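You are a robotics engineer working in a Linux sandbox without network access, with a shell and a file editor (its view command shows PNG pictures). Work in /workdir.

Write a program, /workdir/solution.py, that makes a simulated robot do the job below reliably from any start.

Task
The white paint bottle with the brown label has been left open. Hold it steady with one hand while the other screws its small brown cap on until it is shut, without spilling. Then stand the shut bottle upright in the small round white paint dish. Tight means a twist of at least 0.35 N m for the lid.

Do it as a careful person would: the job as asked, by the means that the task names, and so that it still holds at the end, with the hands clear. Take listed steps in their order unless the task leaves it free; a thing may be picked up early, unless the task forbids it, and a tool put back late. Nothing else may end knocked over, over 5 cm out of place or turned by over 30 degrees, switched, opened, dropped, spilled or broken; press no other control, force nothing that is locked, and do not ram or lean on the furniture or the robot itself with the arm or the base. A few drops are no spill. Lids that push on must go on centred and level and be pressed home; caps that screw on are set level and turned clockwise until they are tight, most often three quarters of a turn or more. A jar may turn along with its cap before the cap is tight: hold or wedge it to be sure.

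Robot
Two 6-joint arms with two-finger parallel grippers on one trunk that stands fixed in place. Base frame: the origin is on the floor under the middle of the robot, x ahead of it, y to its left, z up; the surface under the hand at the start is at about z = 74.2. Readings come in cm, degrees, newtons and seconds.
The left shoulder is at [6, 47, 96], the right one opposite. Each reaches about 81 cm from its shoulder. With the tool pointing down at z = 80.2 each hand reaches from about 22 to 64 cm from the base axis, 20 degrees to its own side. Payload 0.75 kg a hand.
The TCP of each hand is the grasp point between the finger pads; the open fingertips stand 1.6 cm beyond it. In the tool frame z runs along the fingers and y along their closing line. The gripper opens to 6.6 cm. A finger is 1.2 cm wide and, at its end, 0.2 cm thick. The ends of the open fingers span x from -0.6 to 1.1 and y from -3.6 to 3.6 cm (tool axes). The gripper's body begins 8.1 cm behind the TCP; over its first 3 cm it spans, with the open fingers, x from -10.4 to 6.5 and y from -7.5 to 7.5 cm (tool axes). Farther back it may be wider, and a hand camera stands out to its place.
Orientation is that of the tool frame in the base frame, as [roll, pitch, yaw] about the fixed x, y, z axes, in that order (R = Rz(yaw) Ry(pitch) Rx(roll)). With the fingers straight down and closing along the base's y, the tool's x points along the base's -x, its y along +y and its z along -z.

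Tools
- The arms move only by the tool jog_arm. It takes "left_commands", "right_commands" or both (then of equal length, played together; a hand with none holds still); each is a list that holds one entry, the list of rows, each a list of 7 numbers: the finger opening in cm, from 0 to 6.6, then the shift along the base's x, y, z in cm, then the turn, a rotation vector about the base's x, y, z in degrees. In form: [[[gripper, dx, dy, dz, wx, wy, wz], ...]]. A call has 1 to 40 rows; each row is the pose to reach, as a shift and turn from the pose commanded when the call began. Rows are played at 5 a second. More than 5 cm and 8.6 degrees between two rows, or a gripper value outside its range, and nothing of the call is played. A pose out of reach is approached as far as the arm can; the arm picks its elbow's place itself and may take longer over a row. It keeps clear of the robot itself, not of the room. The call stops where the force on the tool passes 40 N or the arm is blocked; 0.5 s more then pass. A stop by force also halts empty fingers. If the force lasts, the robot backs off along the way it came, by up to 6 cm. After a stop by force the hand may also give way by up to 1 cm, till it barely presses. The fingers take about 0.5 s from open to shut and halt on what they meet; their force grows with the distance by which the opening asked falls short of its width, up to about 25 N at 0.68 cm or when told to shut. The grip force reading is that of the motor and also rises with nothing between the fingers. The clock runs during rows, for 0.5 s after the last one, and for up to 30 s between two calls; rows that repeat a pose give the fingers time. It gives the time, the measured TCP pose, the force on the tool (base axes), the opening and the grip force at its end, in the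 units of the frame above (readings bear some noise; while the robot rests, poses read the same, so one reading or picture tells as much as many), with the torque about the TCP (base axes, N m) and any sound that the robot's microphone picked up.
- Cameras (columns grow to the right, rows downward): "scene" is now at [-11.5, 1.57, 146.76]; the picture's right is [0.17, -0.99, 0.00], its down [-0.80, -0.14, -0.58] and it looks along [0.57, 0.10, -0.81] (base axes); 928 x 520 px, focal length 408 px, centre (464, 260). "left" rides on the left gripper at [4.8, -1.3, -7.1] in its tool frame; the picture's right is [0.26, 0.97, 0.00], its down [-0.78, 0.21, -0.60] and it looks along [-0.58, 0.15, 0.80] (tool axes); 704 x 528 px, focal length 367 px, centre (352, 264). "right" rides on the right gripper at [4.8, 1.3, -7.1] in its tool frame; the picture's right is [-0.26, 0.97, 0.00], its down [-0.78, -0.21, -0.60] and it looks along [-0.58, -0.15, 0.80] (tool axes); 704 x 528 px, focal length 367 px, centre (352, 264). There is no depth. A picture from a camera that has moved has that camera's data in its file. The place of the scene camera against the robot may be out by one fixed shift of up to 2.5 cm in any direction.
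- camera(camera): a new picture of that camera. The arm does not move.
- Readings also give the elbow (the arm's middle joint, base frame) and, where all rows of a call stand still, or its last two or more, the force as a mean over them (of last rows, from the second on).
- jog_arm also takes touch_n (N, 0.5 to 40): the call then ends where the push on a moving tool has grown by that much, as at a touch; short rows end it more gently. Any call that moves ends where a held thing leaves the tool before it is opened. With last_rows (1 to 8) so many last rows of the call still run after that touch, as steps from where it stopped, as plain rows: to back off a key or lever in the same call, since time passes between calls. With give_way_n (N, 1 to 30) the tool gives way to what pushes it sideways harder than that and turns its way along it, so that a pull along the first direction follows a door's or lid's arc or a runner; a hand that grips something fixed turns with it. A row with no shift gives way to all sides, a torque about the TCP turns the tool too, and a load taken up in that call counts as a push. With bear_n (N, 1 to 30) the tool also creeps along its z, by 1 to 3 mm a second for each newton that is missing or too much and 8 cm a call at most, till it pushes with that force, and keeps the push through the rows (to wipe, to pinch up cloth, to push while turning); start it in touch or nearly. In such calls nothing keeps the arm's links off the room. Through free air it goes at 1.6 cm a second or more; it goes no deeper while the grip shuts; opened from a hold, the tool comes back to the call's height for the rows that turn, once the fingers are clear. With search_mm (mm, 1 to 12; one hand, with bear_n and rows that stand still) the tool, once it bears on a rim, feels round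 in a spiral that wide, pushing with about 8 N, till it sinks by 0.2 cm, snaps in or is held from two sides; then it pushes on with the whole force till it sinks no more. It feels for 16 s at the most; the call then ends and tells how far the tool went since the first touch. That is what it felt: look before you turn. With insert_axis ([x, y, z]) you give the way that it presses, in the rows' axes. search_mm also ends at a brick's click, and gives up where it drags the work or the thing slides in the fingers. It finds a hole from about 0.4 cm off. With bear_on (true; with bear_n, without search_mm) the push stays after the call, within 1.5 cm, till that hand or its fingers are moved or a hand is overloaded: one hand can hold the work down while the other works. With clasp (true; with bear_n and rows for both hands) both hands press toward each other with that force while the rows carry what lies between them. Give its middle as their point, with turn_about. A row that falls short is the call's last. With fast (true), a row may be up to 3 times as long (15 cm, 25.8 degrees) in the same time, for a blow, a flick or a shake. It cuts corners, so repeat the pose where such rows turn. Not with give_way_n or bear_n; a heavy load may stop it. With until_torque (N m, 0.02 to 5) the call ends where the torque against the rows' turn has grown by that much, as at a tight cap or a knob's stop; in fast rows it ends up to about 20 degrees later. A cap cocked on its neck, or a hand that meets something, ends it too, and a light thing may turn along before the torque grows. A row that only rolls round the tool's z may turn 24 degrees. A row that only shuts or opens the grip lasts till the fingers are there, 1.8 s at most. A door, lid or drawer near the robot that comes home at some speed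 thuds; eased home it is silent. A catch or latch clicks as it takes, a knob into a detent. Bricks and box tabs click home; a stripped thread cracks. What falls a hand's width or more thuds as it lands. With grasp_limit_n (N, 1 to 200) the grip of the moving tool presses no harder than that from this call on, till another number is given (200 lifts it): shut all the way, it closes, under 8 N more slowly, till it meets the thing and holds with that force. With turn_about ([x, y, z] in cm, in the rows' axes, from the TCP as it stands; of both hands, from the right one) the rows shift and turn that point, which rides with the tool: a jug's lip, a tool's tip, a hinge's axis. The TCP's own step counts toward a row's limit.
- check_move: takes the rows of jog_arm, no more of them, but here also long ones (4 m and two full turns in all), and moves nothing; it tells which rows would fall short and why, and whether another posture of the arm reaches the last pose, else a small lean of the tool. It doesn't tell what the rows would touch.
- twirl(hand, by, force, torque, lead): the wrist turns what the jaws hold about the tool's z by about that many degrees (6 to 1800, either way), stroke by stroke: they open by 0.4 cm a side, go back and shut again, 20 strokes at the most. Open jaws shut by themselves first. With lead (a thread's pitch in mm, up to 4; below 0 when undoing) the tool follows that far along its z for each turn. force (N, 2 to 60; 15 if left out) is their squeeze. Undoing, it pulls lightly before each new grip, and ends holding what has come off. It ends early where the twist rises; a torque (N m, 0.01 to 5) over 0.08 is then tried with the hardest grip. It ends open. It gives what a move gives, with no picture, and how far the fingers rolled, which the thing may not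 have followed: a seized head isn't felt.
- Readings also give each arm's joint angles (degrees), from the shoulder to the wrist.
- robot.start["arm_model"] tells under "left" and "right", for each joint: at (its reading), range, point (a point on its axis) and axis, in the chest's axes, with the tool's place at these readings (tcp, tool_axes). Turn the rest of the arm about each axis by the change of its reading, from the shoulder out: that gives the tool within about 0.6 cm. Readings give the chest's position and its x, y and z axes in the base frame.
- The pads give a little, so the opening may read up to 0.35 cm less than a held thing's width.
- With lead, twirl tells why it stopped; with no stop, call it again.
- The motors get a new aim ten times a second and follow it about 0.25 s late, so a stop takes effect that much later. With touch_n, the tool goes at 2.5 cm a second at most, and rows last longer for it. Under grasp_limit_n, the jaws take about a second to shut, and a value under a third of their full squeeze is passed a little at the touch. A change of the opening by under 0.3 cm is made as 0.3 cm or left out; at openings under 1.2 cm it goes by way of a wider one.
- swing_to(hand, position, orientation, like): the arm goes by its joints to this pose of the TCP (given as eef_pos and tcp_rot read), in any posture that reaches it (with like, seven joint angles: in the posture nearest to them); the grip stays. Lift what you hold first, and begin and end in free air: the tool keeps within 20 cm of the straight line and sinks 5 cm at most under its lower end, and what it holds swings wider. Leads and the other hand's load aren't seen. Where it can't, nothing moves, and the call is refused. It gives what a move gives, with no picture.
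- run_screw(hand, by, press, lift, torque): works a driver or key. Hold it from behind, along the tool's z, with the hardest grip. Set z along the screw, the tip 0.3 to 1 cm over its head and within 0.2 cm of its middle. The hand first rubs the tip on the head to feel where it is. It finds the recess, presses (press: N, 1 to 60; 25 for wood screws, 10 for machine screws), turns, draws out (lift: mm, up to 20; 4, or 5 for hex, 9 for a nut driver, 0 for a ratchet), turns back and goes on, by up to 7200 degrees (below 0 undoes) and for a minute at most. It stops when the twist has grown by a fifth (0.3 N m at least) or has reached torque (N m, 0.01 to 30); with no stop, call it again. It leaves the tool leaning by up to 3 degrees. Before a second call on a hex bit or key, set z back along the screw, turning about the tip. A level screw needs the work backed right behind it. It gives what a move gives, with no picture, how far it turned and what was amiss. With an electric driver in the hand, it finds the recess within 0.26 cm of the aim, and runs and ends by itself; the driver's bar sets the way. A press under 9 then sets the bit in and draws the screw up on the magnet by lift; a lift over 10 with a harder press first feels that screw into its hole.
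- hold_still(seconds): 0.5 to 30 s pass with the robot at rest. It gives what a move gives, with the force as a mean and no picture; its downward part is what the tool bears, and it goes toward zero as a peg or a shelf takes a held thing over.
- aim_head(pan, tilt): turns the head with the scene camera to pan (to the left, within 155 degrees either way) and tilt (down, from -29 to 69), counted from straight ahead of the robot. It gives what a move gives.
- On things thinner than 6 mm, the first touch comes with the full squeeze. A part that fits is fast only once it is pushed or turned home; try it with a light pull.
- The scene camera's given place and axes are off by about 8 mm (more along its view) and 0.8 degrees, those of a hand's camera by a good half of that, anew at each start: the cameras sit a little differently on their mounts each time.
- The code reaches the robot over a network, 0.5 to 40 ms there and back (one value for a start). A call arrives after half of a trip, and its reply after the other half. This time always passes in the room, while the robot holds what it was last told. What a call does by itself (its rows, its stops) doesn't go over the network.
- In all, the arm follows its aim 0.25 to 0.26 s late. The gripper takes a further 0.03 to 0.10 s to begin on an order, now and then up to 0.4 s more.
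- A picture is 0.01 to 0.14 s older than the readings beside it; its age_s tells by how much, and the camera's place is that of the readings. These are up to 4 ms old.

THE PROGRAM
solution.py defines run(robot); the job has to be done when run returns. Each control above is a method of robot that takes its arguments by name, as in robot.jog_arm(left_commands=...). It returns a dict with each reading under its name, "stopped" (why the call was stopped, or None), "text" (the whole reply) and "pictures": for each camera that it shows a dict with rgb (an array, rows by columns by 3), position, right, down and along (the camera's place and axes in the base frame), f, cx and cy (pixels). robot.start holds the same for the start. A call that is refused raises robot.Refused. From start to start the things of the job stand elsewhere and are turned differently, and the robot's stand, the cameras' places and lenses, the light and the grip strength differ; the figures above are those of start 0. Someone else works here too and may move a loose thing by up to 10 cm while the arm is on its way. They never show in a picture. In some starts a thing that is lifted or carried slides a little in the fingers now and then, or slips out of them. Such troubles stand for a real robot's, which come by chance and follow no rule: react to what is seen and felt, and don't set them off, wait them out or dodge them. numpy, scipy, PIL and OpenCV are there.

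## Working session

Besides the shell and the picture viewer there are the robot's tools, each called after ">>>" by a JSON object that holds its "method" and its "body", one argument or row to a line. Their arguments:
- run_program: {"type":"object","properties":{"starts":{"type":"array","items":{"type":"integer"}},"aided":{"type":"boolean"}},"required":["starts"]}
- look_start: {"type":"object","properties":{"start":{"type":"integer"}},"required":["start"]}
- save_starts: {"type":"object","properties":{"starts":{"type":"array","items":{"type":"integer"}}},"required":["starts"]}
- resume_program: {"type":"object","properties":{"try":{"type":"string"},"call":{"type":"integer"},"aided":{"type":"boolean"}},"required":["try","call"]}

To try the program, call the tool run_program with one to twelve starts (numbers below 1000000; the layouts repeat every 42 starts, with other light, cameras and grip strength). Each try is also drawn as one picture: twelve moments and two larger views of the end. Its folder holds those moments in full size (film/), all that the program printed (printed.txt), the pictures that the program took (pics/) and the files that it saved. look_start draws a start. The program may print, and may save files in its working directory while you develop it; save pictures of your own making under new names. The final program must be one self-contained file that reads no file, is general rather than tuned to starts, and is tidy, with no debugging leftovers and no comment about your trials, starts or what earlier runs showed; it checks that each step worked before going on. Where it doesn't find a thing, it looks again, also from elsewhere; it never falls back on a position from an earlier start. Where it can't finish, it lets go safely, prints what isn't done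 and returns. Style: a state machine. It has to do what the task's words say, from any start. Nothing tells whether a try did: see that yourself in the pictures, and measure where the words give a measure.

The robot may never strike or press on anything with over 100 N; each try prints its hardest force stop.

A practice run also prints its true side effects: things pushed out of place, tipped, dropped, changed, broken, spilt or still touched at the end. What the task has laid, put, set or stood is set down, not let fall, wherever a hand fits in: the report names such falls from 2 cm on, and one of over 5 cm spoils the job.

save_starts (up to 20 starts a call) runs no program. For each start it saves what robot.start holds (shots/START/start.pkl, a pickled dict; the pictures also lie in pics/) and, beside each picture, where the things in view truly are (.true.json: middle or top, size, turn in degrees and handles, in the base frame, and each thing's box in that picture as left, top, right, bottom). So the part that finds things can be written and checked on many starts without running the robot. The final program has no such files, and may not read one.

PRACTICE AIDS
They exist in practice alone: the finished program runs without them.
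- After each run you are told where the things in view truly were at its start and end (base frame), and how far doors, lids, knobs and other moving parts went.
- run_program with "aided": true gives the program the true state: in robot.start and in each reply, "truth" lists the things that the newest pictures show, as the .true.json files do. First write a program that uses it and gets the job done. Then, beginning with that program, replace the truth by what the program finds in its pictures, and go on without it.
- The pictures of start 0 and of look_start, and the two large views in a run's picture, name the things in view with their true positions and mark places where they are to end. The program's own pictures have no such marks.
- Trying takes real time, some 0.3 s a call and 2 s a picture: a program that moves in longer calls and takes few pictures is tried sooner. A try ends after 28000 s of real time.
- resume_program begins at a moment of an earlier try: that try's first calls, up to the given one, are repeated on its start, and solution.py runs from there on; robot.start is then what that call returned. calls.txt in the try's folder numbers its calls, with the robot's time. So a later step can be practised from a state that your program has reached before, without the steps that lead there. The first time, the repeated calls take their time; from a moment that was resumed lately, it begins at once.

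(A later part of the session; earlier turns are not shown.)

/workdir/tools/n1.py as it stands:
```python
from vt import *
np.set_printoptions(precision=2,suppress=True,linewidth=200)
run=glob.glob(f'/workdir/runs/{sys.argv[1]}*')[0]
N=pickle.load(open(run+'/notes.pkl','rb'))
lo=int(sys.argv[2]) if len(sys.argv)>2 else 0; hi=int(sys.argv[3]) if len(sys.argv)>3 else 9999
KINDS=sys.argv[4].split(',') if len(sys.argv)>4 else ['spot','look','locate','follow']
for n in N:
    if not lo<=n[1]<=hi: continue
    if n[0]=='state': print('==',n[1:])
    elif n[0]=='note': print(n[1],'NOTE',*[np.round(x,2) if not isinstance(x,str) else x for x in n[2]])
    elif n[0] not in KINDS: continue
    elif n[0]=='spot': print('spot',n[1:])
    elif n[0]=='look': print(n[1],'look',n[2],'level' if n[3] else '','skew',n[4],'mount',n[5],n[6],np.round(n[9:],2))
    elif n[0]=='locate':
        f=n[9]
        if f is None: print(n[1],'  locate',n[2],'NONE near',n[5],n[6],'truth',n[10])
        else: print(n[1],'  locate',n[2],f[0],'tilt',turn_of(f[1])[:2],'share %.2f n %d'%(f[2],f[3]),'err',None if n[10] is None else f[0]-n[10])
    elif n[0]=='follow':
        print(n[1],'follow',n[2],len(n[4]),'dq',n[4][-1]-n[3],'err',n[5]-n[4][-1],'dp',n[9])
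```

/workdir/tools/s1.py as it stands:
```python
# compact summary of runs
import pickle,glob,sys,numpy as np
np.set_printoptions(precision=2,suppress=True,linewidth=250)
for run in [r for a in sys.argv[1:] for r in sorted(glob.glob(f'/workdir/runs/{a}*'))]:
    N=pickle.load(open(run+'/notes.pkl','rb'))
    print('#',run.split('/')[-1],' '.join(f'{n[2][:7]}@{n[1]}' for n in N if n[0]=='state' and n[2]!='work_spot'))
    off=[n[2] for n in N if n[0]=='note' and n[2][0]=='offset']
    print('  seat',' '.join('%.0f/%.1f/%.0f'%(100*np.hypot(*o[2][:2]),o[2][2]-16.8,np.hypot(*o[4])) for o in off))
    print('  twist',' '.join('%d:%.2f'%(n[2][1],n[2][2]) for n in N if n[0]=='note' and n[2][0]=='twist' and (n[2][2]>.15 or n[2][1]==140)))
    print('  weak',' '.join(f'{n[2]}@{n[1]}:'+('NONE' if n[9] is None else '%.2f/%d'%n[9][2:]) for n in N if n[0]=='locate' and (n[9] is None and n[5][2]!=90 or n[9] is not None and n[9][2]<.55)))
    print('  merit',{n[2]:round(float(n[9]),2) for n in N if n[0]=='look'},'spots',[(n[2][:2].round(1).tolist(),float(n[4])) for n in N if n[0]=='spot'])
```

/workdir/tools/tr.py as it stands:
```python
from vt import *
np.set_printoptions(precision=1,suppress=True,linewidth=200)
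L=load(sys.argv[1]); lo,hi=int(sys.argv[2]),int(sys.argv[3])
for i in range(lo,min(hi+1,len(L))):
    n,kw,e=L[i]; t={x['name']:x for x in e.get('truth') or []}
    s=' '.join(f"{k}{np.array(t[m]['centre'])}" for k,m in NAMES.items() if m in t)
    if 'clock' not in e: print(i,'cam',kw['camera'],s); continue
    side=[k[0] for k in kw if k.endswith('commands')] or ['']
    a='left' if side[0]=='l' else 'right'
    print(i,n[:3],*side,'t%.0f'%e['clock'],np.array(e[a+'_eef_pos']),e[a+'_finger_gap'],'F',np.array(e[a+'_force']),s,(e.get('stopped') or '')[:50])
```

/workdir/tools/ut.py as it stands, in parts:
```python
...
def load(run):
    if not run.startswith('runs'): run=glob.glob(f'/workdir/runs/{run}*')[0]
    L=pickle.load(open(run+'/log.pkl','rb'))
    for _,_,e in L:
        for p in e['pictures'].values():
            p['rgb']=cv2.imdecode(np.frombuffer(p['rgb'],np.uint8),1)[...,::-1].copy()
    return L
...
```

```bash
cd /workdir/tools && cat > mv.py <<'E'
# things that moved with no hand near
import pickle,glob,sys,numpy as np
np.set_printoptions(precision=1,suppress=True,linewidth=200)
for run in [r for a in sys.argv[1:] for r in sorted(glob.glob(f'/workdir/runs/{a}*'))]:
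    try: L=pickle.load(open(run+'/log.pkl','rb'))
    except Exception: continue
    last={}; hands=[]
    for i,(n,kw,e) in enumerate(L):
        if 'left_eef_pos' in e: hands=hands[-2:]+[np.array(e['left_eef_pos']),np.array(e['right_eef_pos'])]
        for x in e.get('truth') or []:
            if not isinstance(x,dict): continue
            p=np.array(x['centre']); k=x['name']
            if k in last and np.linalg.norm(p-last[k][0])>1 and min(min(np.linalg.norm(h-q) for h in hands) for q in (p,last[k][0]))>11 and not(k=='lid' and p[2]>88): print(run[14:],last[k][1],i,k,last[k][0],p)
            last[k]=p,i
E
python3 mv.py 01 020 021 03
```

```text
030_start34 23 24 paint dish [39.2  1.3 75.4] [ 30.6 -15.6  75.4]
```

>>> {"method": "run_program", "body": {
  "starts": [21,56,60,62,67,68,70,74,75,79,82,83],
  "aided": true
}}

```text
start 21: the program ran to its end; ended at 200 s after 103 calls; force stops 1, the hardest at 40 N; side effects: wash bottle tipped; spilled 11 ml or g; paint dish was pushed out of place; wash bottle was dropped, not set down; something was spilt; picture: runs/032_start21/film.png
truly, at the start (base frame, cm): sepia wash bottle middle [54.9, -2.0, 82.6], turned -146.0 degrees; paint dish middle [40.0, -6.2, 75.4], turned 125.0 degrees; flatbed scanner scan button middle [36.9, -29.8, 83.5], slid to -0.0 (shut 0.0, open 0.2); lid middle [50.9, 5.7, 75.0], turned -45.0 degrees; scanner lid middle [64.3, -31.7, 85.0], turned to -0.0 degrees (shut 0.0, open 80.0)
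truly, at the end (base frame, cm): paint dish middle [38.1, 1.2, 75.4], turned 100.0 degrees; flatbed scanner scan button middle [36.9, -29.8, 83.5], slid to -0.0 (shut 0.0, open 0.2); scanner lid middle [64.3, -31.7, 85.0], turned to -0.0 degrees (shut 0.0, open 80.0)
truly, parts that move: flatbed scanner scan button slides from 0 (shut) to 2 (open) mm: -0 at the start, -0 to -0 on the way, -0 at the end; scanner lid turns from 0 (shut) to 80 (open) degrees: -0 at the start, -0 to -0 on the way, -0 at the end
bring_bottle: the left arm was stopped: stopped in row 5 (left hand): the force on the tool passed its limit at 40 N (the readings are from after the stop); the commanded pose is now the measured one
letting go: jog_arm was refused: row 1 steps farther than a row can; nothing moved
survey: the bottle is not found
survey: the bottle is not found
survey: the bottle is not found
Not done: the cap is not screwed tight.
Not done: the bottle does not stand in the dish.

start 56: the program ran to its end; ended at 316 s after 174 calls; force stops 0; side effects: none; picture: runs/032_start56/film.png
truly, at the start (base frame, cm): sepia wash bottle middle [44.2, -4.7, 82.6], turned -83.0 degrees; paint dish middle [36.5, -18.0, 75.4], turned -100.0 degrees; flatbed scanner scan button middle [36.9, -29.8, 83.5], slid to -0.0 (shut 0.0, open 0.2); lid middle [50.9, 5.7, 75.0], turned -45.0 degrees; scanner lid middle [64.3, -31.7, 85.0], turned to -0.0 degrees (shut 0.0, open 80.0)
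truly, at the end (base frame, cm): sepia wash bottle middle [37.0, -19.8, 83.0], turned -97.0 degrees; paint dish middle [36.6, -19.0, 75.4], turned -98.0 degrees; lid middle [37.0, -19.8, 91.0], turned 27.0 degrees; flatbed scanner scan button middle [36.9, -29.8, 83.5], slid to -0.0 (shut 0.0, open 0.2); scanner lid middle [64.3, -31.7, 85.0], turned to -0.0 degrees (shut 0.0, open 80.0)
truly, parts that move: flatbed scanner scan button slides from 0 (shut) to 2 (open) mm: -0 at the start, -0 to -0 on the way, -0 at the end; scanner lid turns from 0 (shut) to 80 (open) degrees: -0 at the start, -0 to -0 on the way, -0 at the end

start 60: the program ran to its end; ended at 269 s after 149 calls; force stops 0; side effects: none; picture: runs/032_start60/film.png
truly, at the start (base frame, cm): sepia wash bottle middle [34.9, 0.2, 82.6], turned 175.0 degrees; paint dish middle [32.7, -18.5, 75.4], turned 54.0 degrees; flatbed scanner scan button middle [40.4, -26.3, 83.5], slid to -0.0 (shut 0.0, open 0.2); lid middle [54.4, 9.2, 75.0], turned -45.0 degrees; scanner lid middle [67.8, -28.2, 85.0], turned to -0.0 degrees (shut 0.0, open 80.0)
truly, at the end (base frame, cm): sepia wash bottle middle [32.4, -18.4, 83.0], turned 164.0 degrees; paint dish middle [32.7, -18.5, 75.4], turned 54.0 degrees; lid middle [32.4, -18.4, 91.0], turned 8.0 degrees; flatbed scanner scan button middle [40.4, -26.3, 83.5], slid to -0.0 (shut 0.0, open 0.2)
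truly, parts that move: flatbed scanner scan button slides from 0 (shut) to 2 (open) mm: -0 at the start, -0 to -0 on the way, -0 at the end; scanner lid turns from 0 (shut) to 80 (open) degrees: -0 at the start, -0 to -0 on the way, -0 at the end

start 62: the program ran to its end; ended at 330 s after 149 calls; force stops 4, the hardest at 40 N; side effects: none; picture: runs/032_start62/film.png
truly, at the start (base frame, cm): sepia wash bottle middle [34.2, -20.7, 82.6], turned -112.0 degrees; paint dish middle [24.4, -11.8, 75.4], turned 3.0 degrees; flatbed scanner scan button middle [40.4, -26.3, 83.5], slid to -0.0 (shut 0.0, open 0.2); lid middle [54.4, 9.2, 75.0], turned -45.0 degrees; scanner lid middle [67.8, -28.2, 85.0], turned to -0.0 degrees (shut 0.0, open 80.0)
truly, at the end (base frame, cm): sepia wash bottle middle [35.2, -22.1, 82.6], turned -118.0 degrees; paint dish middle [24.4, -11.8, 75.4], turned 3.0 degrees; flatbed scanner scan button middle [40.4, -26.3, 83.5], slid to -0.0 (shut 0.0, open 0.2); scanner lid middle [67.8, -28.2, 85.0], turned to -0.0 degrees (shut 0.0, open 80.0)
truly, parts that move: flatbed scanner scan button slides from 0 (shut) to 2 (open) mm: -0 at the start, -0 to -0 on the way, -0 at the end; scanner lid turns from 0 (shut) to 80 (open) degrees: -0 at the start, -0 to -0 on the way, -0 at the end
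bring_bottle: the left arm was stopped: stopped in row 4 (left hand): the force on the tool passed its limit at 40 N (the readings are from after the stop); the commanded pose is now the measured one
bring_bottle: the left arm was stopped: stopped in row 4 (left hand): the force on the tool passed its limit at 40 N (the readings are from after the stop); the commanded pose is now the measured one
bring_bottle: the left arm was stopped: stopped in row 20 (left hand): the force on the tool passed its limit at 40 N (the readings are from after the stop); the commanded pose is now the measured one
bring_bottle: the left arm was stopped: stopped in row 11 (left hand): the force on the tool passed its limit at 40 N (the readings are from after the stop); the commanded pose is now the measured one
Not done: the cap is not screwed tight.
Not done: the bottle does not stand in the dish.

start 67: the program ran to its end; ended at 231 s after 96 calls; force stops 0; side effects: none; picture: runs/032_start67/film.png
truly, at the start (base frame, cm): sepia wash bottle middle [38.8, -17.9, 82.6], turned 10.0 degrees; paint dish middle [25.4, -24.5, 75.4], turned -33.0 degrees; flatbed scanner scan button middle [36.9, -29.8, 83.5], slid to -0.0 (shut 0.0, open 0.2); lid middle [50.9, 5.7, 75.0], turned -45.0 degrees; scanner lid middle [64.3, -31.7, 85.0], turned to -0.0 degrees (shut 0.0, open 80.0)
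truly, at the end (base frame, cm): sepia wash bottle middle [38.8, -17.0, 82.6], turned 39.0 degrees; paint dish middle [25.4, -24.5, 75.4], turned -33.0 degrees; flatbed scanner scan button middle [36.9, -29.8, 83.5], slid to -0.0 (shut 0.0, open 0.2); scanner lid middle [64.3, -31.7, 85.0], turned to -0.0 degrees (shut 0.0, open 80.0)
truly, parts that move: flatbed scanner scan button slides from 0 (shut) to 2 (open) mm: -0 at the start, -0 to -0 on the way, -0 at the end; scanner lid turns from 0 (shut) to 80 (open) degrees: -0 at the start, -0 to -0 on the way, -0 at the end
bring_bottle: the left fingers missed their hold
bring_bottle: the left fingers missed their hold
bring_bottle: the left fingers missed their hold
bring_bottle: the left fingers missed their hold
Not done: the cap is not screwed tight.
Not done: the bottle does not stand in the dish.

start 68: the program ran to its end; ended at 315 s after 172 calls; force stops 0; side effects: none; picture: runs/032_start68/film.png
truly, at the start (base frame, cm): sepia wash bottle middle [59.0, 2.6, 82.6], turned 47.0 degrees; paint dish middle [36.1, -11.5, 75.4], turned 38.0 degrees; flatbed scanner scan button middle [36.9, -29.8, 83.5], slid to -0.0 (shut 0.0, open 0.2); lid middle [50.9, 5.7, 75.0], turned -45.0 degrees; scanner lid middle [64.3, -31.7, 85.0], turned to -0.0 degrees (shut 0.0, open 80.0)
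truly, at the end (base frame, cm): sepia wash bottle middle [36.3, -11.3, 83.0], turned -3.0 degrees; paint dish middle [36.1, -11.5, 75.4], turned 38.0 degrees; flatbed scanner scan button middle [36.9, -29.8, 83.5], slid to -0.0 (shut 0.0, open 0.2); lid middle [36.3, -11.3, 90.9], turned -3.0 degrees; scanner lid middle [64.3, -31.7, 85.0], turned to -0.0 degrees (shut 0.0, open 80.0)
truly, parts that move: flatbed scanner scan button slides from 0 (shut) to 2 (open) mm: -0 at the start, -0 to -0 on the way, -0 at the end; scanner lid turns from 0 (shut) to 80 (open) degrees: -0 at the start, -0 to -0 on the way, -0 at the end; printer paper drawer slides from 0 (shut) to 306 (open) mm: 0 at the start, 0 to 0 on the way, 0 at the end

start 70: the program ran to its end; ended at 306 s after 158 calls; force stops 0; side effects: none; picture: runs/032_start70/film.png
truly, at the start (base frame, cm): sepia wash bottle middle [44.7, -14.0, 82.6], turned -4.0 degrees; paint dish middle [34.7, -21.1, 75.4], turned 120.0 degrees; flatbed scanner scan button middle [36.9, -29.8, 83.5], slid to -0.0 (shut 0.0, open 0.2); lid middle [50.9, 5.7, 75.0], turned -45.0 degrees
truly, at the end (base frame, cm): sepia wash bottle middle [34.3, -20.3, 83.0], turned -13.0 degrees; paint dish middle [34.7, -21.0, 75.4], turned 120.0 degrees; lid middle [34.3, -20.3, 91.0], turned 32.0 degrees; flatbed scanner scan button middle [36.9, -29.8, 83.5], slid to -0.0 (shut 0.0, open 0.2); scanner lid middle [64.3, -31.7, 85.0], turned to -0.0 degrees (shut 0.0, open 80.0)
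truly, parts that move: flatbed scanner scan button slides from 0 (shut) to 2 (open) mm: -0 at the start, -0 to -0 on the way, -0 at the end; scanner lid turns from 0 (shut) to 80 (open) degrees: -0 at the start, -0 to -0 on the way, -0 at the end

start 74: the program ran to its end; ended at 303 s after 158 calls; force stops 0; side effects: none; picture: runs/032_start74/film.png
truly, at the start (base frame, cm): sepia wash bottle middle [40.3, 0.1, 82.6], turned 146.0 degrees; paint dish middle [26.7, -7.8, 75.4], turned 119.0 degrees; flatbed scanner scan button middle [40.4, -26.3, 83.5], slid to -0.0 (shut 0.0, open 0.2); lid middle [54.4, 9.2, 75.0], turned -45.0 degrees; scanner lid middle [67.8, -28.2, 85.0], turned to -0.0 degrees (shut 0.0, open 80.0)
truly, at the end (base frame, cm): sepia wash bottle middle [26.9, -7.8, 83.0], turned 150.0 degrees; paint dish middle [26.7, -7.8, 75.4], turned 119.0 degrees; flatbed scanner scan button middle [40.4, -26.3, 83.5], slid to -0.0 (shut 0.0, open 0.2); lid middle [26.9, -7.8, 91.0], turned 41.0 degrees
truly, parts that move: flatbed scanner scan button slides from 0 (shut) to 2 (open) mm: -0 at the start, -0 to -0 on the way, -0 at the end; scanner lid turns from 0 (shut) to 80 (open) degrees: -0 at the start, -0 to -0 on the way, -0 at the end

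start 75: the program ran to its end; ended at 289 s after 149 calls; force stops 0; side effects: none; picture: runs/032_start75/film.png
truly, at the start (base frame, cm): sepia wash bottle middle [52.3, 8.5, 82.6], turned -8.0 degrees; paint dish middle [27.7, -8.2, 75.4], turned -68.0 degrees; flatbed scanner scan button middle [47.5, -19.2, 83.5], slid to -0.0 (shut 0.0, open 0.2); lid middle [61.5, 16.3, 75.0], turned -45.0 degrees
truly, at the end (base frame, cm): sepia wash bottle middle [27.7, -8.3, 83.0], turned -17.0 degrees; paint dish middle [27.7, -8.2, 75.4], turned -68.0 degrees; lid middle [27.7, -8.3, 91.0], turned 36.0 degrees; flatbed scanner scan button middle [47.5, -19.2, 83.5], slid to -0.0 (shut 0.0, open 0.2)
truly, parts that move: flatbed scanner scan button slides from 0 (shut) to 2 (open) mm: -0 at the start, -0 to -0 on the way, -0 at the end; scanner lid turns from 0 (shut) to 80 (open) degrees: -0 at the start, -0 to -0 on the way, -0 at the end

start 79: the program ran to its end; ended at 328 s after 185 calls; force stops 0; side effects: none; picture: runs/032_start79/film.png
truly, at the start (base frame, cm): sepia wash bottle middle [45.7, 0.8, 82.6], turned -85.0 degrees; paint dish middle [28.3, -10.0, 75.4], turned 142.0 degrees; flatbed scanner scan button middle [47.5, -19.2, 83.5], slid to -0.0 (shut 0.0, open 0.2); lid middle [61.5, 16.3, 75.0], turned -45.0 degrees
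truly, at the end (base frame, cm): sepia wash bottle middle [28.2, -9.9, 83.0], turned -91.0 degrees; paint dish middle [28.3, -10.0, 75.4], turned 142.0 degrees; lid middle [28.2, -9.9, 91.0], turned 32.0 degrees; flatbed scanner scan button middle [47.5, -19.2, 83.5], slid to -0.0 (shut 0.0, open 0.2)
truly, parts that move: flatbed scanner scan button slides from 0 (shut) to 2 (open) mm: -0 at the start, -0 to -0 on the way, -0 at the end; scanner lid turns from 0 (shut) to 80 (open) degrees: -0 at the start, -0 to -0 on the way, -0 at the end

start 82: the program ran to its end; ended at 317 s after 163 calls; force stops 0; side effects: none; picture: runs/032_start82/film.png
truly, at the start (base frame, cm): sepia wash bottle middle [49.6, -6.9, 82.6], turned -92.0 degrees; paint dish middle [38.3, -13.4, 75.4], turned 141.0 degrees; flatbed scanner scan button middle [44.0, -22.8, 83.5], slid to -0.0 (shut 0.0, open 0.2); scanner lid middle [71.3, -24.7, 85.0], turned to -0.0 degrees (shut 0.0, open 80.0)
truly, at the end (base frame, cm): sepia wash bottle middle [38.3, -13.5, 83.0], turned -114.0 degrees; paint dish middle [38.3, -13.4, 75.4], turned 141.0 degrees; lid middle [38.3, -13.5, 91.0], turned 16.0 degrees; flatbed scanner scan button middle [44.0, -22.8, 83.5], slid to -0.0 (shut 0.0, open 0.2)
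truly, parts that move: flatbed scanner scan button slides from 0 (shut) to 2 (open) mm: -0 at the start, -0 to -0 on the way, -0 at the end; scanner lid turns from 0 (shut) to 80 (open) degrees: -0 at the start, -0 to -0 on the way, -0 at the end

start 83: the program ran to its end; ended at 243 s after 131 calls; force stops 0; side effects: none; picture: runs/032_start83/film.png
truly, at the start (base frame, cm): sepia wash bottle middle [42.7, -8.5, 82.6], turned 80.0 degrees; paint dish middle [35.6, -24.6, 75.4], turned -173.0 degrees; flatbed scanner scan button middle [44.0, -29.8, 83.5], slid to -0.0 (shut 0.0, open 0.2); lid middle [58.0, 5.7, 75.0], turned -45.0 degrees
truly, at the end (base frame, cm): sepia wash bottle middle [35.5, -24.8, 83.0], turned 64.0 degrees; paint dish middle [35.6, -24.6, 75.4], turned -173.0 degrees; lid middle [35.5, -24.8, 91.0], turned 12.0 degrees; flatbed scanner scan button middle [44.0, -29.8, 83.5], slid to -0.0 (shut 0.0, open 0.2)
truly, parts that move: flatbed scanner scan button slides from 0 (shut) to 2 (open) mm: -0 at the start, -0 to -0 on the way, -0 at the end; scanner lid turns from 0 (shut) to 80 (open) degrees: -0 at the start, -0 to -0 on the way, -0 at the end
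```

```bash
cd /workdir/tools && python3 s1.py 032; python3 mv.py 032; for r in ../runs/032*; do python3 n1.py ${r##*/} 0 999 x | grep label | awk '{printf "%s ", $5}'; echo; done
```

```text
# 032_start21 survey@0 bring_b@9 let_go@50 survey@50 let_go@66 survey@70 let_go@86 survey@86 let_go@102
  seat 
  twist 
  weak bottle@54:NONE bottle@56:NONE bottle@59:NONE bottle@62:NONE bottle@65:NONE bottle@74:NONE bottle@76:NONE bottle@79:NONE bottle@82:NONE bottle@85:NONE bottle@90:NONE bottle@92:NONE bottle@95:NONE bottle@98:NONE bottle@101:NONE
  merit {'left': 0.92, 'right': 0.91} spots [([32.0, -15.0], 3.3)]
# 032_start56 survey@0 bring_b@9 fetch_c@34 set_cap@44 hold_bo@101 screw_c@111 stand_i@144 finish@173
  seat 185/2.5/0 10/1.1/0 7/0.5/1 4/0.4/1 13/0.1/1 21/0.6/0 4/0.4/1 8/-0.4/1 14/-0.8/1
  twist 140:0.09 120:0.52 126:0.71
  weak 
  merit {'left': 0.96, 'right': 0.92} spots [([39.0, -5.5], 1.0)]
# 032_start60 survey@0 bring_b@9 fetch_c@9 set_cap@20 hold_bo@59 screw_c@69 stand_i@114 finish@148
  seat 110/2.0/1 3/0.7/0 8/0.5/1 6/0.4/0 3/-0.5/0 7/-0.9/0
  twist 140:0.05 120:0.17 140:0.66
  weak 
  merit {'left': 0.96, 'right': 0.99} spots [([34.6, -0.0], 1.0)]
# 032_start62 survey@0 bring_b@9 let_go@28 survey@36 bring_b@45 let_go@67 survey@75 bring_b@84 let_go@102 survey@110 bring_b@119 let_go@141
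  seat 
  twist 
  weak 
  merit {'left': 0.95} spots [([35.5, -7.5], 1.0), ([35.5, -7.5], 1.0), ([35.5, -7.5], 1.0), ([35.5, -7.5], 1.0)]
# 032_start67 survey@0 bring_b@9 let_go@18 survey@24 bring_b@33 let_go@42 survey@48 bring_b@57 let_go@66 survey@72 bring_b@81 let_go@90
  seat 
  twist 
  weak 
  merit {'left': 0.86} spots [([33.5, -8.5], 1.0), ([33.5, -8.5], 1.0), ([33.5, -8.5], 1.0), ([33.5, -8.5], 1.0)]
# 032_start68 survey@0 bring_b@9 fetch_c@40 set_cap@50 hold_bo@87 screw_c@97 stand_i@140 finish@171
  seat 89/2.4/0 9/1.0/0 6/0.5/0 5/-0.4/1 7/-0.9/0
  twist 140:0.03 120:0.41 126:0.58 152:0.72
  weak 
  merit {'left': 0.95, 'right': 0.98} spots [([33.0, -1.0], 2.6)]
# 032_start70 survey@0 bring_b@9 fetch_c@34 set_cap@44 hold_bo@83 screw_c@93 stand_i@126 finish@157
  seat 4/2.2/1 11/0.9/1 6/0.3/1 2/-0.4/1 6/-0.9/0
  twist 140:0.07 120:0.49 126:0.67
  weak 
  merit {'left': 0.96, 'right': 0.98} spots [([38.0, -6.0], 1.0)]
# 032_start74 survey@0 bring_b@9 fetch_c@33 set_cap@43 hold_bo@76 screw_c@86 stand_i@125 finish@157
  seat 106/2.6/0 5/1.0/0 4/0.4/0 8/-0.6/1 3/-0.9/0
  twist 140:0.06 120:0.53 126:0.68
  weak 
  merit {'left': 0.85, 'right': 0.94} spots [([37.5, -4.5], 1.0)]
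# 032_start75 survey@0 bring_b@9 fetch_c@36 set_cap@46 hold_bo@77 screw_c@87 stand_i@121 finish@148
  seat 165/2.3/1 9/1.0/0 7/0.5/0 5/-0.3/0 9/-0.8/0
  twist 140:0.11 120:0.50 126:0.67
  weak 
  merit {'left': 0.94, 'right': 0.97} spots [([39.0, -5.5], 1.0)]
# 032_start79 survey@0 bring_b@9 fetch_c@33 set_cap@43 hold_bo@97 screw_c@107 stand_i@149 finish@184
  seat 45/2.3/1 1/1.0/1 5/0.4/0 8/-0.2/1 20/0.6/2 7/0.6/1 8/0.5/1 7/-0.5/0 6/-0.8/1
  twist 140:0.08 120:0.55 126:0.66
  weak 
  merit {'left': 0.98, 'right': 0.95} spots [([38.5, -5.0], 1.0)]
# 032_start82 survey@0 bring_b@9 fetch_c@37 set_cap@48 hold_bo@92 screw_c@102 stand_i@136 finish@162
  seat 148/2.4/0 3/0.9/0 7/0.4/0 4/0.4/0 5/-0.4/0 4/-0.9/0
  twist 140:0.08 120:0.49 126:0.62 132:0.64
  weak dish@139:NONE dish@148:NONE
  merit {'left': 0.99, 'right': 0.91} spots [([34.0, -2.0], 1.0)]
# 032_start83 survey@0 bring_b@9 fetch_c@9 set_cap@19 hold_bo@46 screw_c@56 stand_i@105 finish@130
  seat 126/2.8/1 3/1.1/0 2/0.5/0 11/-0.5/1 19/-0.8/1
  twist 140:0.07 120:0.51 126:0.62 132:0.56 138:0.71
  weak 
  merit {'left': 0.93, 'right': 0.95} spots [([42.4, -8.7], 1.0)]
032_start21 39 40 paint dish [40.  -6.2 75.4] [38.5 -6.1 75.4]
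032_start21 51 52 paint dish [37.1 -5.7 75.4] [38.1  1.2 75.4]
3.45 3.45 3.45 0.9 
0.05 0.05 0 

0.0 0 0.3 

0.0 0.05 0.1 0.0 0.15 0.1 
0.15 0 1.9 
0.0 0 0.0 
0 0 0 0 0 
0.2 0 0 
0.0 0.0 0.0 0.0 0.05 
```

```bash
cd /workdir/tools && python3 tr.py 032_start21 17 52 | cut -c1-170; echo; python3 tr.py 032_start62 14 30 | cut -c1-170; echo; python3 tr.py 032_start67 14 20 | cut -c1-170;  python3 n1.py 032_start67 9 20 locate,follow
```

```text
17 jog l t34 [56.  -1.4 84. ] 6.6 F [-3.8  2.5  3. ] b[54.9 -2.  82.6] c[50.9  5.7 75. ] d[40.  -6.2 75.4] 
18 jog l t38 [56.  -1.4 83.9] 5.53 F [-1.1 -0.4  2.1] b[54.7 -2.  82.6] c[50.9  5.7 75. ] d[40.  -6.2 75.4] 
19 cam left b[54.7 -2.  82.6] c[50.9  5.7 75. ] d[40.  -6.2 75.4]
20 jog l t41 [55.7 -1.3 85. ] 5.53 F [ 12.4 -12.3 -11.3] b[54.4 -1.8 83.6] c[50.9  5.7 75. ] d[40.  -6.2 75.4] 
21 jog l t43 [55.9 -1.2 86.2] 5.53 F [-0.9  3.1 -6.8] b[54.6 -1.7 84.9] c[50.9  5.7 75. ] d[40.  -6.2 75.4] 
22 jog l t45 [55.8 -1.4 86.5] 5.53 F [-2.6  1.7 -6.1] b[54.5 -2.  85.2] c[50.9  5.7 75. ] d[40.  -6.2 75.4] 
23 jog l t48 [56.3 -1.4 88.7] 4.13 F [ 1.  -0.9  0.8] b[55.9 -2.8 82.6] c[50.9  5.7 75. ] d[40.  -6.2 75.4] 
24 jog l t50 [56.3 -1.4 88.8] 3.87 F [-5.9  5.   4.5] b[55.9 -2.8 82.6] c[50.9  5.7 75. ] d[40.  -6.2 75.4] 
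25 jog l t52 [56.3 -1.4 89. ] 3.77 F [ 3.1 -1.8  5.6] b[55.9 -2.8 82.6] c[50.9  5.7 75. ] d[40.  -6.2 75.4] 
26 jog l t54 [56.3 -1.4 89. ] 3.76 F [-5.6  6.4  8.7] b[55.9 -2.9 82.6] c[50.9  5.7 75. ] d[40.  -6.2 75.4] 
27 jog l t56 [56.4 -1.5 89. ] 3.74 F [-10.2   9.9  10.8] b[56.  -2.9 82.6] c[50.9  5.7 75. ] d[40.  -6.2 75.4] 
28 jog l t59 [56.4 -1.5 89. ] 3.71 F [-7.5  7.3 10.8] b[56.  -2.9 82.6] c[50.9  5.7 75. ] d[40.  -6.2 75.4] 
29 cam left b[56.  -2.9 82.6] c[50.9  5.7 75. ] d[40.  -6.2 75.4]
30 jog l t61 [56.2 -1.4 89.8] 2.95 F [-0.3  2.2  7.6] b[55.8 -2.8 82.6] c[50.9  5.7 75. ] d[40.  -6.2 75.4] 
31 jog l t63 [56.  -1.7 89.8] 2.94 F [ 0.9 -1.8  5.6] b[55.6 -3.1 82.6] c[50.9  5.7 75. ] d[40.  -6.2 75.4] 
32 jog l t65 [56.1 -1.5 89.8] 2.94 F [-8.9  9.   6.4] b[55.8 -2.9 82.6] c[50.9  5.7 75. ] d[40.  -6.2 75.4] 
33 jog l t67 [56.2 -1.5 89.8] 2.94 F [-5.9  5.8  4.3] b[55.8 -2.9 82.6] c[50.9  5.7 75. ] d[40.  -6.2 75.4] 
34 jog l t68 [56.3 -1.4 89.8] 2.94 F [-3.1  2.5 -1. ] b[55.9 -2.9 82.6] c[50.9  5.7 75. ] d[40.  -6.2 75.4] 
35 jog l t70 [56.3 -1.6 90.2] 2.94 F [ 2.  -2.9  1.7] b[55.9 -3.1 83. ] c[50.9  5.7 75. ] d[40.  -6.2 75.4] 
36 jog l t72 [56.2 -1.6 90.2] 2.94 F [-1.9  1.4  0.4] b[55.8 -3.  83.1] c[50.9  5.7 75. ] d[40.  -6.2 75.4] 
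37 jog l t73 [56.3 -1.5 90.5] 2.94 F [ 3.8 -5.1 -1.5] b[56.  -3.  83.4] c[50.9  5.7 75. ] d[40.  -6.2 75.4] 
38 jog l t76 [50.5 -4.8 91.4] 2.77 F [-1.4  0.9  3.6] b[50.7 -6.2 82.7] c[50.9  5.7 75. ] d[40.  -6.2 75.4] 
39 cam left b[50.7 -6.2 82.7] c[50.9  5.7 75. ] d[40.  -6.2 75.4]
40 jog l t80 [45.  -8.2 91.4] 2.77 F [-7.6 12.7  6.5] b[45.2 -9.7 82.7] c[50.9  5.7 75. ] d[38.5 -6.1 75.4] 
41 cam left b[45.2 -9.7 82.7] c[50.9  5.7 75. ] d[38.5 -6.1 75.4]
42 jog l t83 [ 40.1 -11.4  90.1] 3.38 F [ 11.1 -13.2  -1.7] b[ 41.9 -11.9  82.8] c[50.9  5.7 75. ] d[37.7 -5.9 75.4] 
43 jog l t84 [ 39.2 -11.7  90.7] 2.7 F [-0.2  1.6  4.1] b[ 38.8 -13.5  82.7] c[50.9  5.7 75. ] d[37.1 -5.7 75.4] 
44 cam left b[ 38.8 -13.5  82.7] c[50.9  5.7 75. ] d[37.1 -5.7 75.4]
45 jog l t88 [ 35.1 -15.   90.5] 2.7 F [ 10.1 -12.    4.7] b[ 34.6 -16.6  82.6] c[50.9  5.7 75. ] d[37.1 -5.7 75.4] 
46 jog l t90 [ 35.  -14.9  90.5] 2.7 F [ 11.  -12.1   8.3] b[ 34.5 -16.6  82.6] c[50.9  5.7 75. ] d[37.1 -5.7 75.4] 
47 jog l t92 [ 34.9 -15.   90.5] 2.7 F [ 1.  11.4 16.8] b[ 34.4 -16.6  82.6] c[50.9  5.7 75. ] d[37.1 -5.7 75.4] 
48 jog l t94 [ 34.8 -15.1  90.5] 2.7 F [ 6.4 -1.3 16. ] b[ 34.3 -16.7  82.7] c[50.9  5.7 75. ] d[37.1 -5.7 75.4] 
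49 jog l t96 [ 34.8 -15.1  90.5] 2.7 F [11.8 -8.2 16.8] b[ 34.3 -16.7  82.7] c[50.9  5.7 75. ] d[37.1 -5.7 75.4] 
50 jog l t97 [ 34.9 -15.   90.5] 2.7 F [ 0.2  1.2 -0.5] b[ 34.3 -16.6  82.6] c[50.9  5.7 75. ] d[37.1 -5.7 75.4] stopped in row 5 (left hand): the force on the too
51 swi  t98 [ 28.  -30.6 105.7] 6.6 F [0.6 0.6 0.3] b[ 34.4 -16.6  82.6] c[50.9  5.7 75. ] d[37.1 -5.7 75.4] 
52 swi  t101 [ 28.  -30.6 105.7] 6.6 F [ 0.3 -0.1  0.4] b[25.  32.7 97.7] d[38.1  1.2 75.4] 

14 cam left b[ 34.2 -20.7  82.6] c[54.4  9.2 75. ] d[ 24.4 -11.8  75.4]
15 jog l t33 [ 32.7 -16.6  85. ] 6.59 F [-1.7 -0.2  0.7] b[ 34.2 -20.7  82.6] c[54.4  9.2 75. ] d[ 24.4 -11.8  75.4] 
16 cam left b[ 34.2 -20.7  82.6] c[54.4  9.2 75. ] d[ 24.4 -11.8  75.4]
17 jog l t38 [ 34.7 -21.1  83.5] 6.59 F [-4.  12.1  4.3] b[ 34.2 -20.7  82.6] c[54.4  9.2 75. ] d[ 24.4 -11.8  75.4] 
18 jog l t41 [ 34.7 -21.1  83.5] 5.58 F [-2.8  9.6  2.8] b[ 34.2 -20.6  82.6] c[54.4  9.2 75. ] d[ 24.4 -11.8  75.4] 
19 cam left b[ 34.2 -20.6  82.6] c[54.4  9.2 75. ] d[ 24.4 -11.8  75.4]
20 jog l t46 [ 34.7 -20.9  83.7] 5.58 F [ 1.6 -4.5 -3.8] b[ 34.2 -20.4  82.8] c[54.4  9.2 75. ] d[ 24.4 -11.8  75.4] 
21 jog l t47 [ 34.6 -20.9  83.5] 5.58 F [ 2.4 -5.  -4.2] b[ 34.1 -20.4  82.6] c[54.4  9.2 75. ] d[ 24.4 -11.8  75.4] 
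22 jog l t49 [ 34.6 -21.   83.5] 5.58 F [ 1.3 -2.4 -3.7] b[ 34.2 -20.4  82.6] c[54.4  9.2 75. ] d[ 24.4 -11.8  75.4] 
23 jog l t51 [ 34.7 -20.8  83.5] 5.58 F [ 2.3 -2.6 -6.5] b[ 34.2 -20.3  82.6] c[54.4  9.2 75. ] d[ 24.4 -11.8  75.4] 
24 jog l t53 [ 34.5 -21.1  83.8] 5.58 F [  3.6 -10.1  -7. ] b[ 34.  -20.6  82.9] c[54.4  9.2 75. ] d[ 24.4 -11.8  75.4] 
25 jog l t55 [ 34.6 -21.   83.9] 5.58 F [ 10.1 -22.1 -10.9] b[ 34.1 -20.5  83. ] c[54.4  9.2 75. ] d[ 24.4 -11.8  75.4] 
26 jog l t57 [ 34.6 -21.1  84.4] 5.58 F [ 1.  -3.7 -7.4] b[ 34.2 -20.6  83.5] c[54.4  9.2 75. ] d[ 24.4 -11.8  75.4] 
27 cam left b[ 34.2 -20.6  83.5] c[54.4  9.2 75. ] d[ 24.4 -11.8  75.4]
28 jog l t58 [ 34.8 -20.3  84. ] 5.58 F [-9.7 23.1  6.1] b[ 34.3 -19.7  83. ] c[54.4  9.2 75. ] d[ 24.4 -11.8  75.4] stopped in row 4 (left hand): the force on the too
29 jog l t60 [ 34.7 -21.   85.2] 5.58 F [ 2.1 -4.3 -5.1] b[ 34.2 -20.5  84.3] c[54.4  9.2 75. ] d[ 24.4 -11.8  75.4] 
30 jog l t62 [ 34.7 -21.   85.2] 6.59 F [ 2.2 -5.  -0.5] b[ 34.4 -20.7  82.6] c[54.4  9.2 75. ] d[ 24.4 -11.8  75.4] 

14 cam left b[ 38.8 -17.9  82.6] c[50.9  5.7 75. ] d[ 25.4 -24.5  75.4]
15 jog l t32 [ 37.5 -15.6  85.5] 6.6 F [-1.1  2.5  0. ] b[ 38.8 -17.9  82.6] c[50.9  5.7 75. ] d[ 25.4 -24.5  75.4] 
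16 cam left b[ 38.8 -17.9  82.6] c[50.9  5.7 75. ] d[ 25.4 -24.5  75.4]
17 jog l t36 [ 40.  -20.1  84.8] 6.6 F [-1.2  4.8  3.4] b[ 38.8 -17.9  82.6] c[50.9  5.7 75. ] d[ 25.4 -24.5  75.4] 
18 jog l t40 [ 39.8 -20.2  84.8] 5.12 F [-3.3  6.9  3. ] b[ 38.9 -17.8  82.6] c[50.9  5.7 75. ] d[ 25.4 -24.5  75.4] 
19 jog l t41 [ 39.9 -20.2  84.8] 5.12 F [-5.8 12.4  3.5] b[ 39.  -17.9  82.6] c[50.9  5.7 75. ] d[ 25.4 -24.5  75.4] 
20 jog l t43 [ 39.9 -20.3  84.8] 6.14 F [-6.2 11.9  6.7] b[ 39.  -17.9  82.6] c[50.9  5.7 75. ] d[ 25.4 -24.5  75.4] 
9   locate bottle [ 37.63 -17.84  76.27] tilt [-0. -0.] share 0.67 n 43 err [-1.17  0.06  2.07]
9   locate cap NONE near [ 39.3 -19.3  90. ] 2 truth [50.9  5.7 74.2]
9   locate dish [ 23.81 -25.02  77.18] tilt [-0.  0.] share 0.92 n 83 err [-1.59 -0.52  2.93]
9   locate cap [51.51  4.94 74.31] tilt [0. 0.] share 0.80 n 64 err [ 0.61 -0.76  0.11]
== (9, 'bring_bottle', 15.6)
== (9, 'work_spot', 15.6)
10 follow left 16 dq [ 26.39  42.15 -29.94   0.11 -26.05  -0.63] err [ 0.05  0.3   0.   -0.03  0.   -0.13] dp [-0.02 -0.03 -0.28]
11 follow left 1 dq [-0.05 -0.29  0.02  0.03 -0.04  0.13] err [-0.05  0.28 -0.04 -0.08  0.04  0.14] dp [ 0.07  0.01 -0.24]
12   locate bottle [ 39.16 -19.44  73.35] tilt [-0. -0.] share 0.72 n 46 err [ 0.36 -1.54 -0.85]
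13 follow left 14 dq [  0.11  19.19   7.55   0.17 -54.13  -0.52] err [ 0.09  0.12  0.03  0.95  0.12 -1.08] dp [-0.08  0.02 -0.19]
14   locate bottle [ 39.71 -19.97  73.71] tilt [-0. -0.] share 0.73 n 58 err [ 0.91 -2.07 -0.49]
15 follow left 14 dq [ -0.29  22.43 -18.58  -0.94 -31.17   0.87] err [-0.04  0.04  0.19 -0.26  0.08  0.23] dp [-0.04  0.07 -0.21]
16   locate bottle [ 39.49 -19.72  74.51] tilt [-0.  0.] share 0.64 n 41 err [ 0.69 -1.82  0.31]
17 follow left 11 dq [ -0.03  10.08 -20.89   0.22  10.56  -0.5 ] err [-0.08  0.19 -0.25  0.5   0.32 -0.47] dp [ 0.18  0.06 -0.16]
== (18, 'let_go', 39.5)
19 follow left 2 dq [ 0.06  0.52 -0.36  0.51  0.05 -0.55] err [-0.02 -0.2  -0.21 -0.1   0.03  0.16] dp [ 0.06 -0.08  0.41]
```

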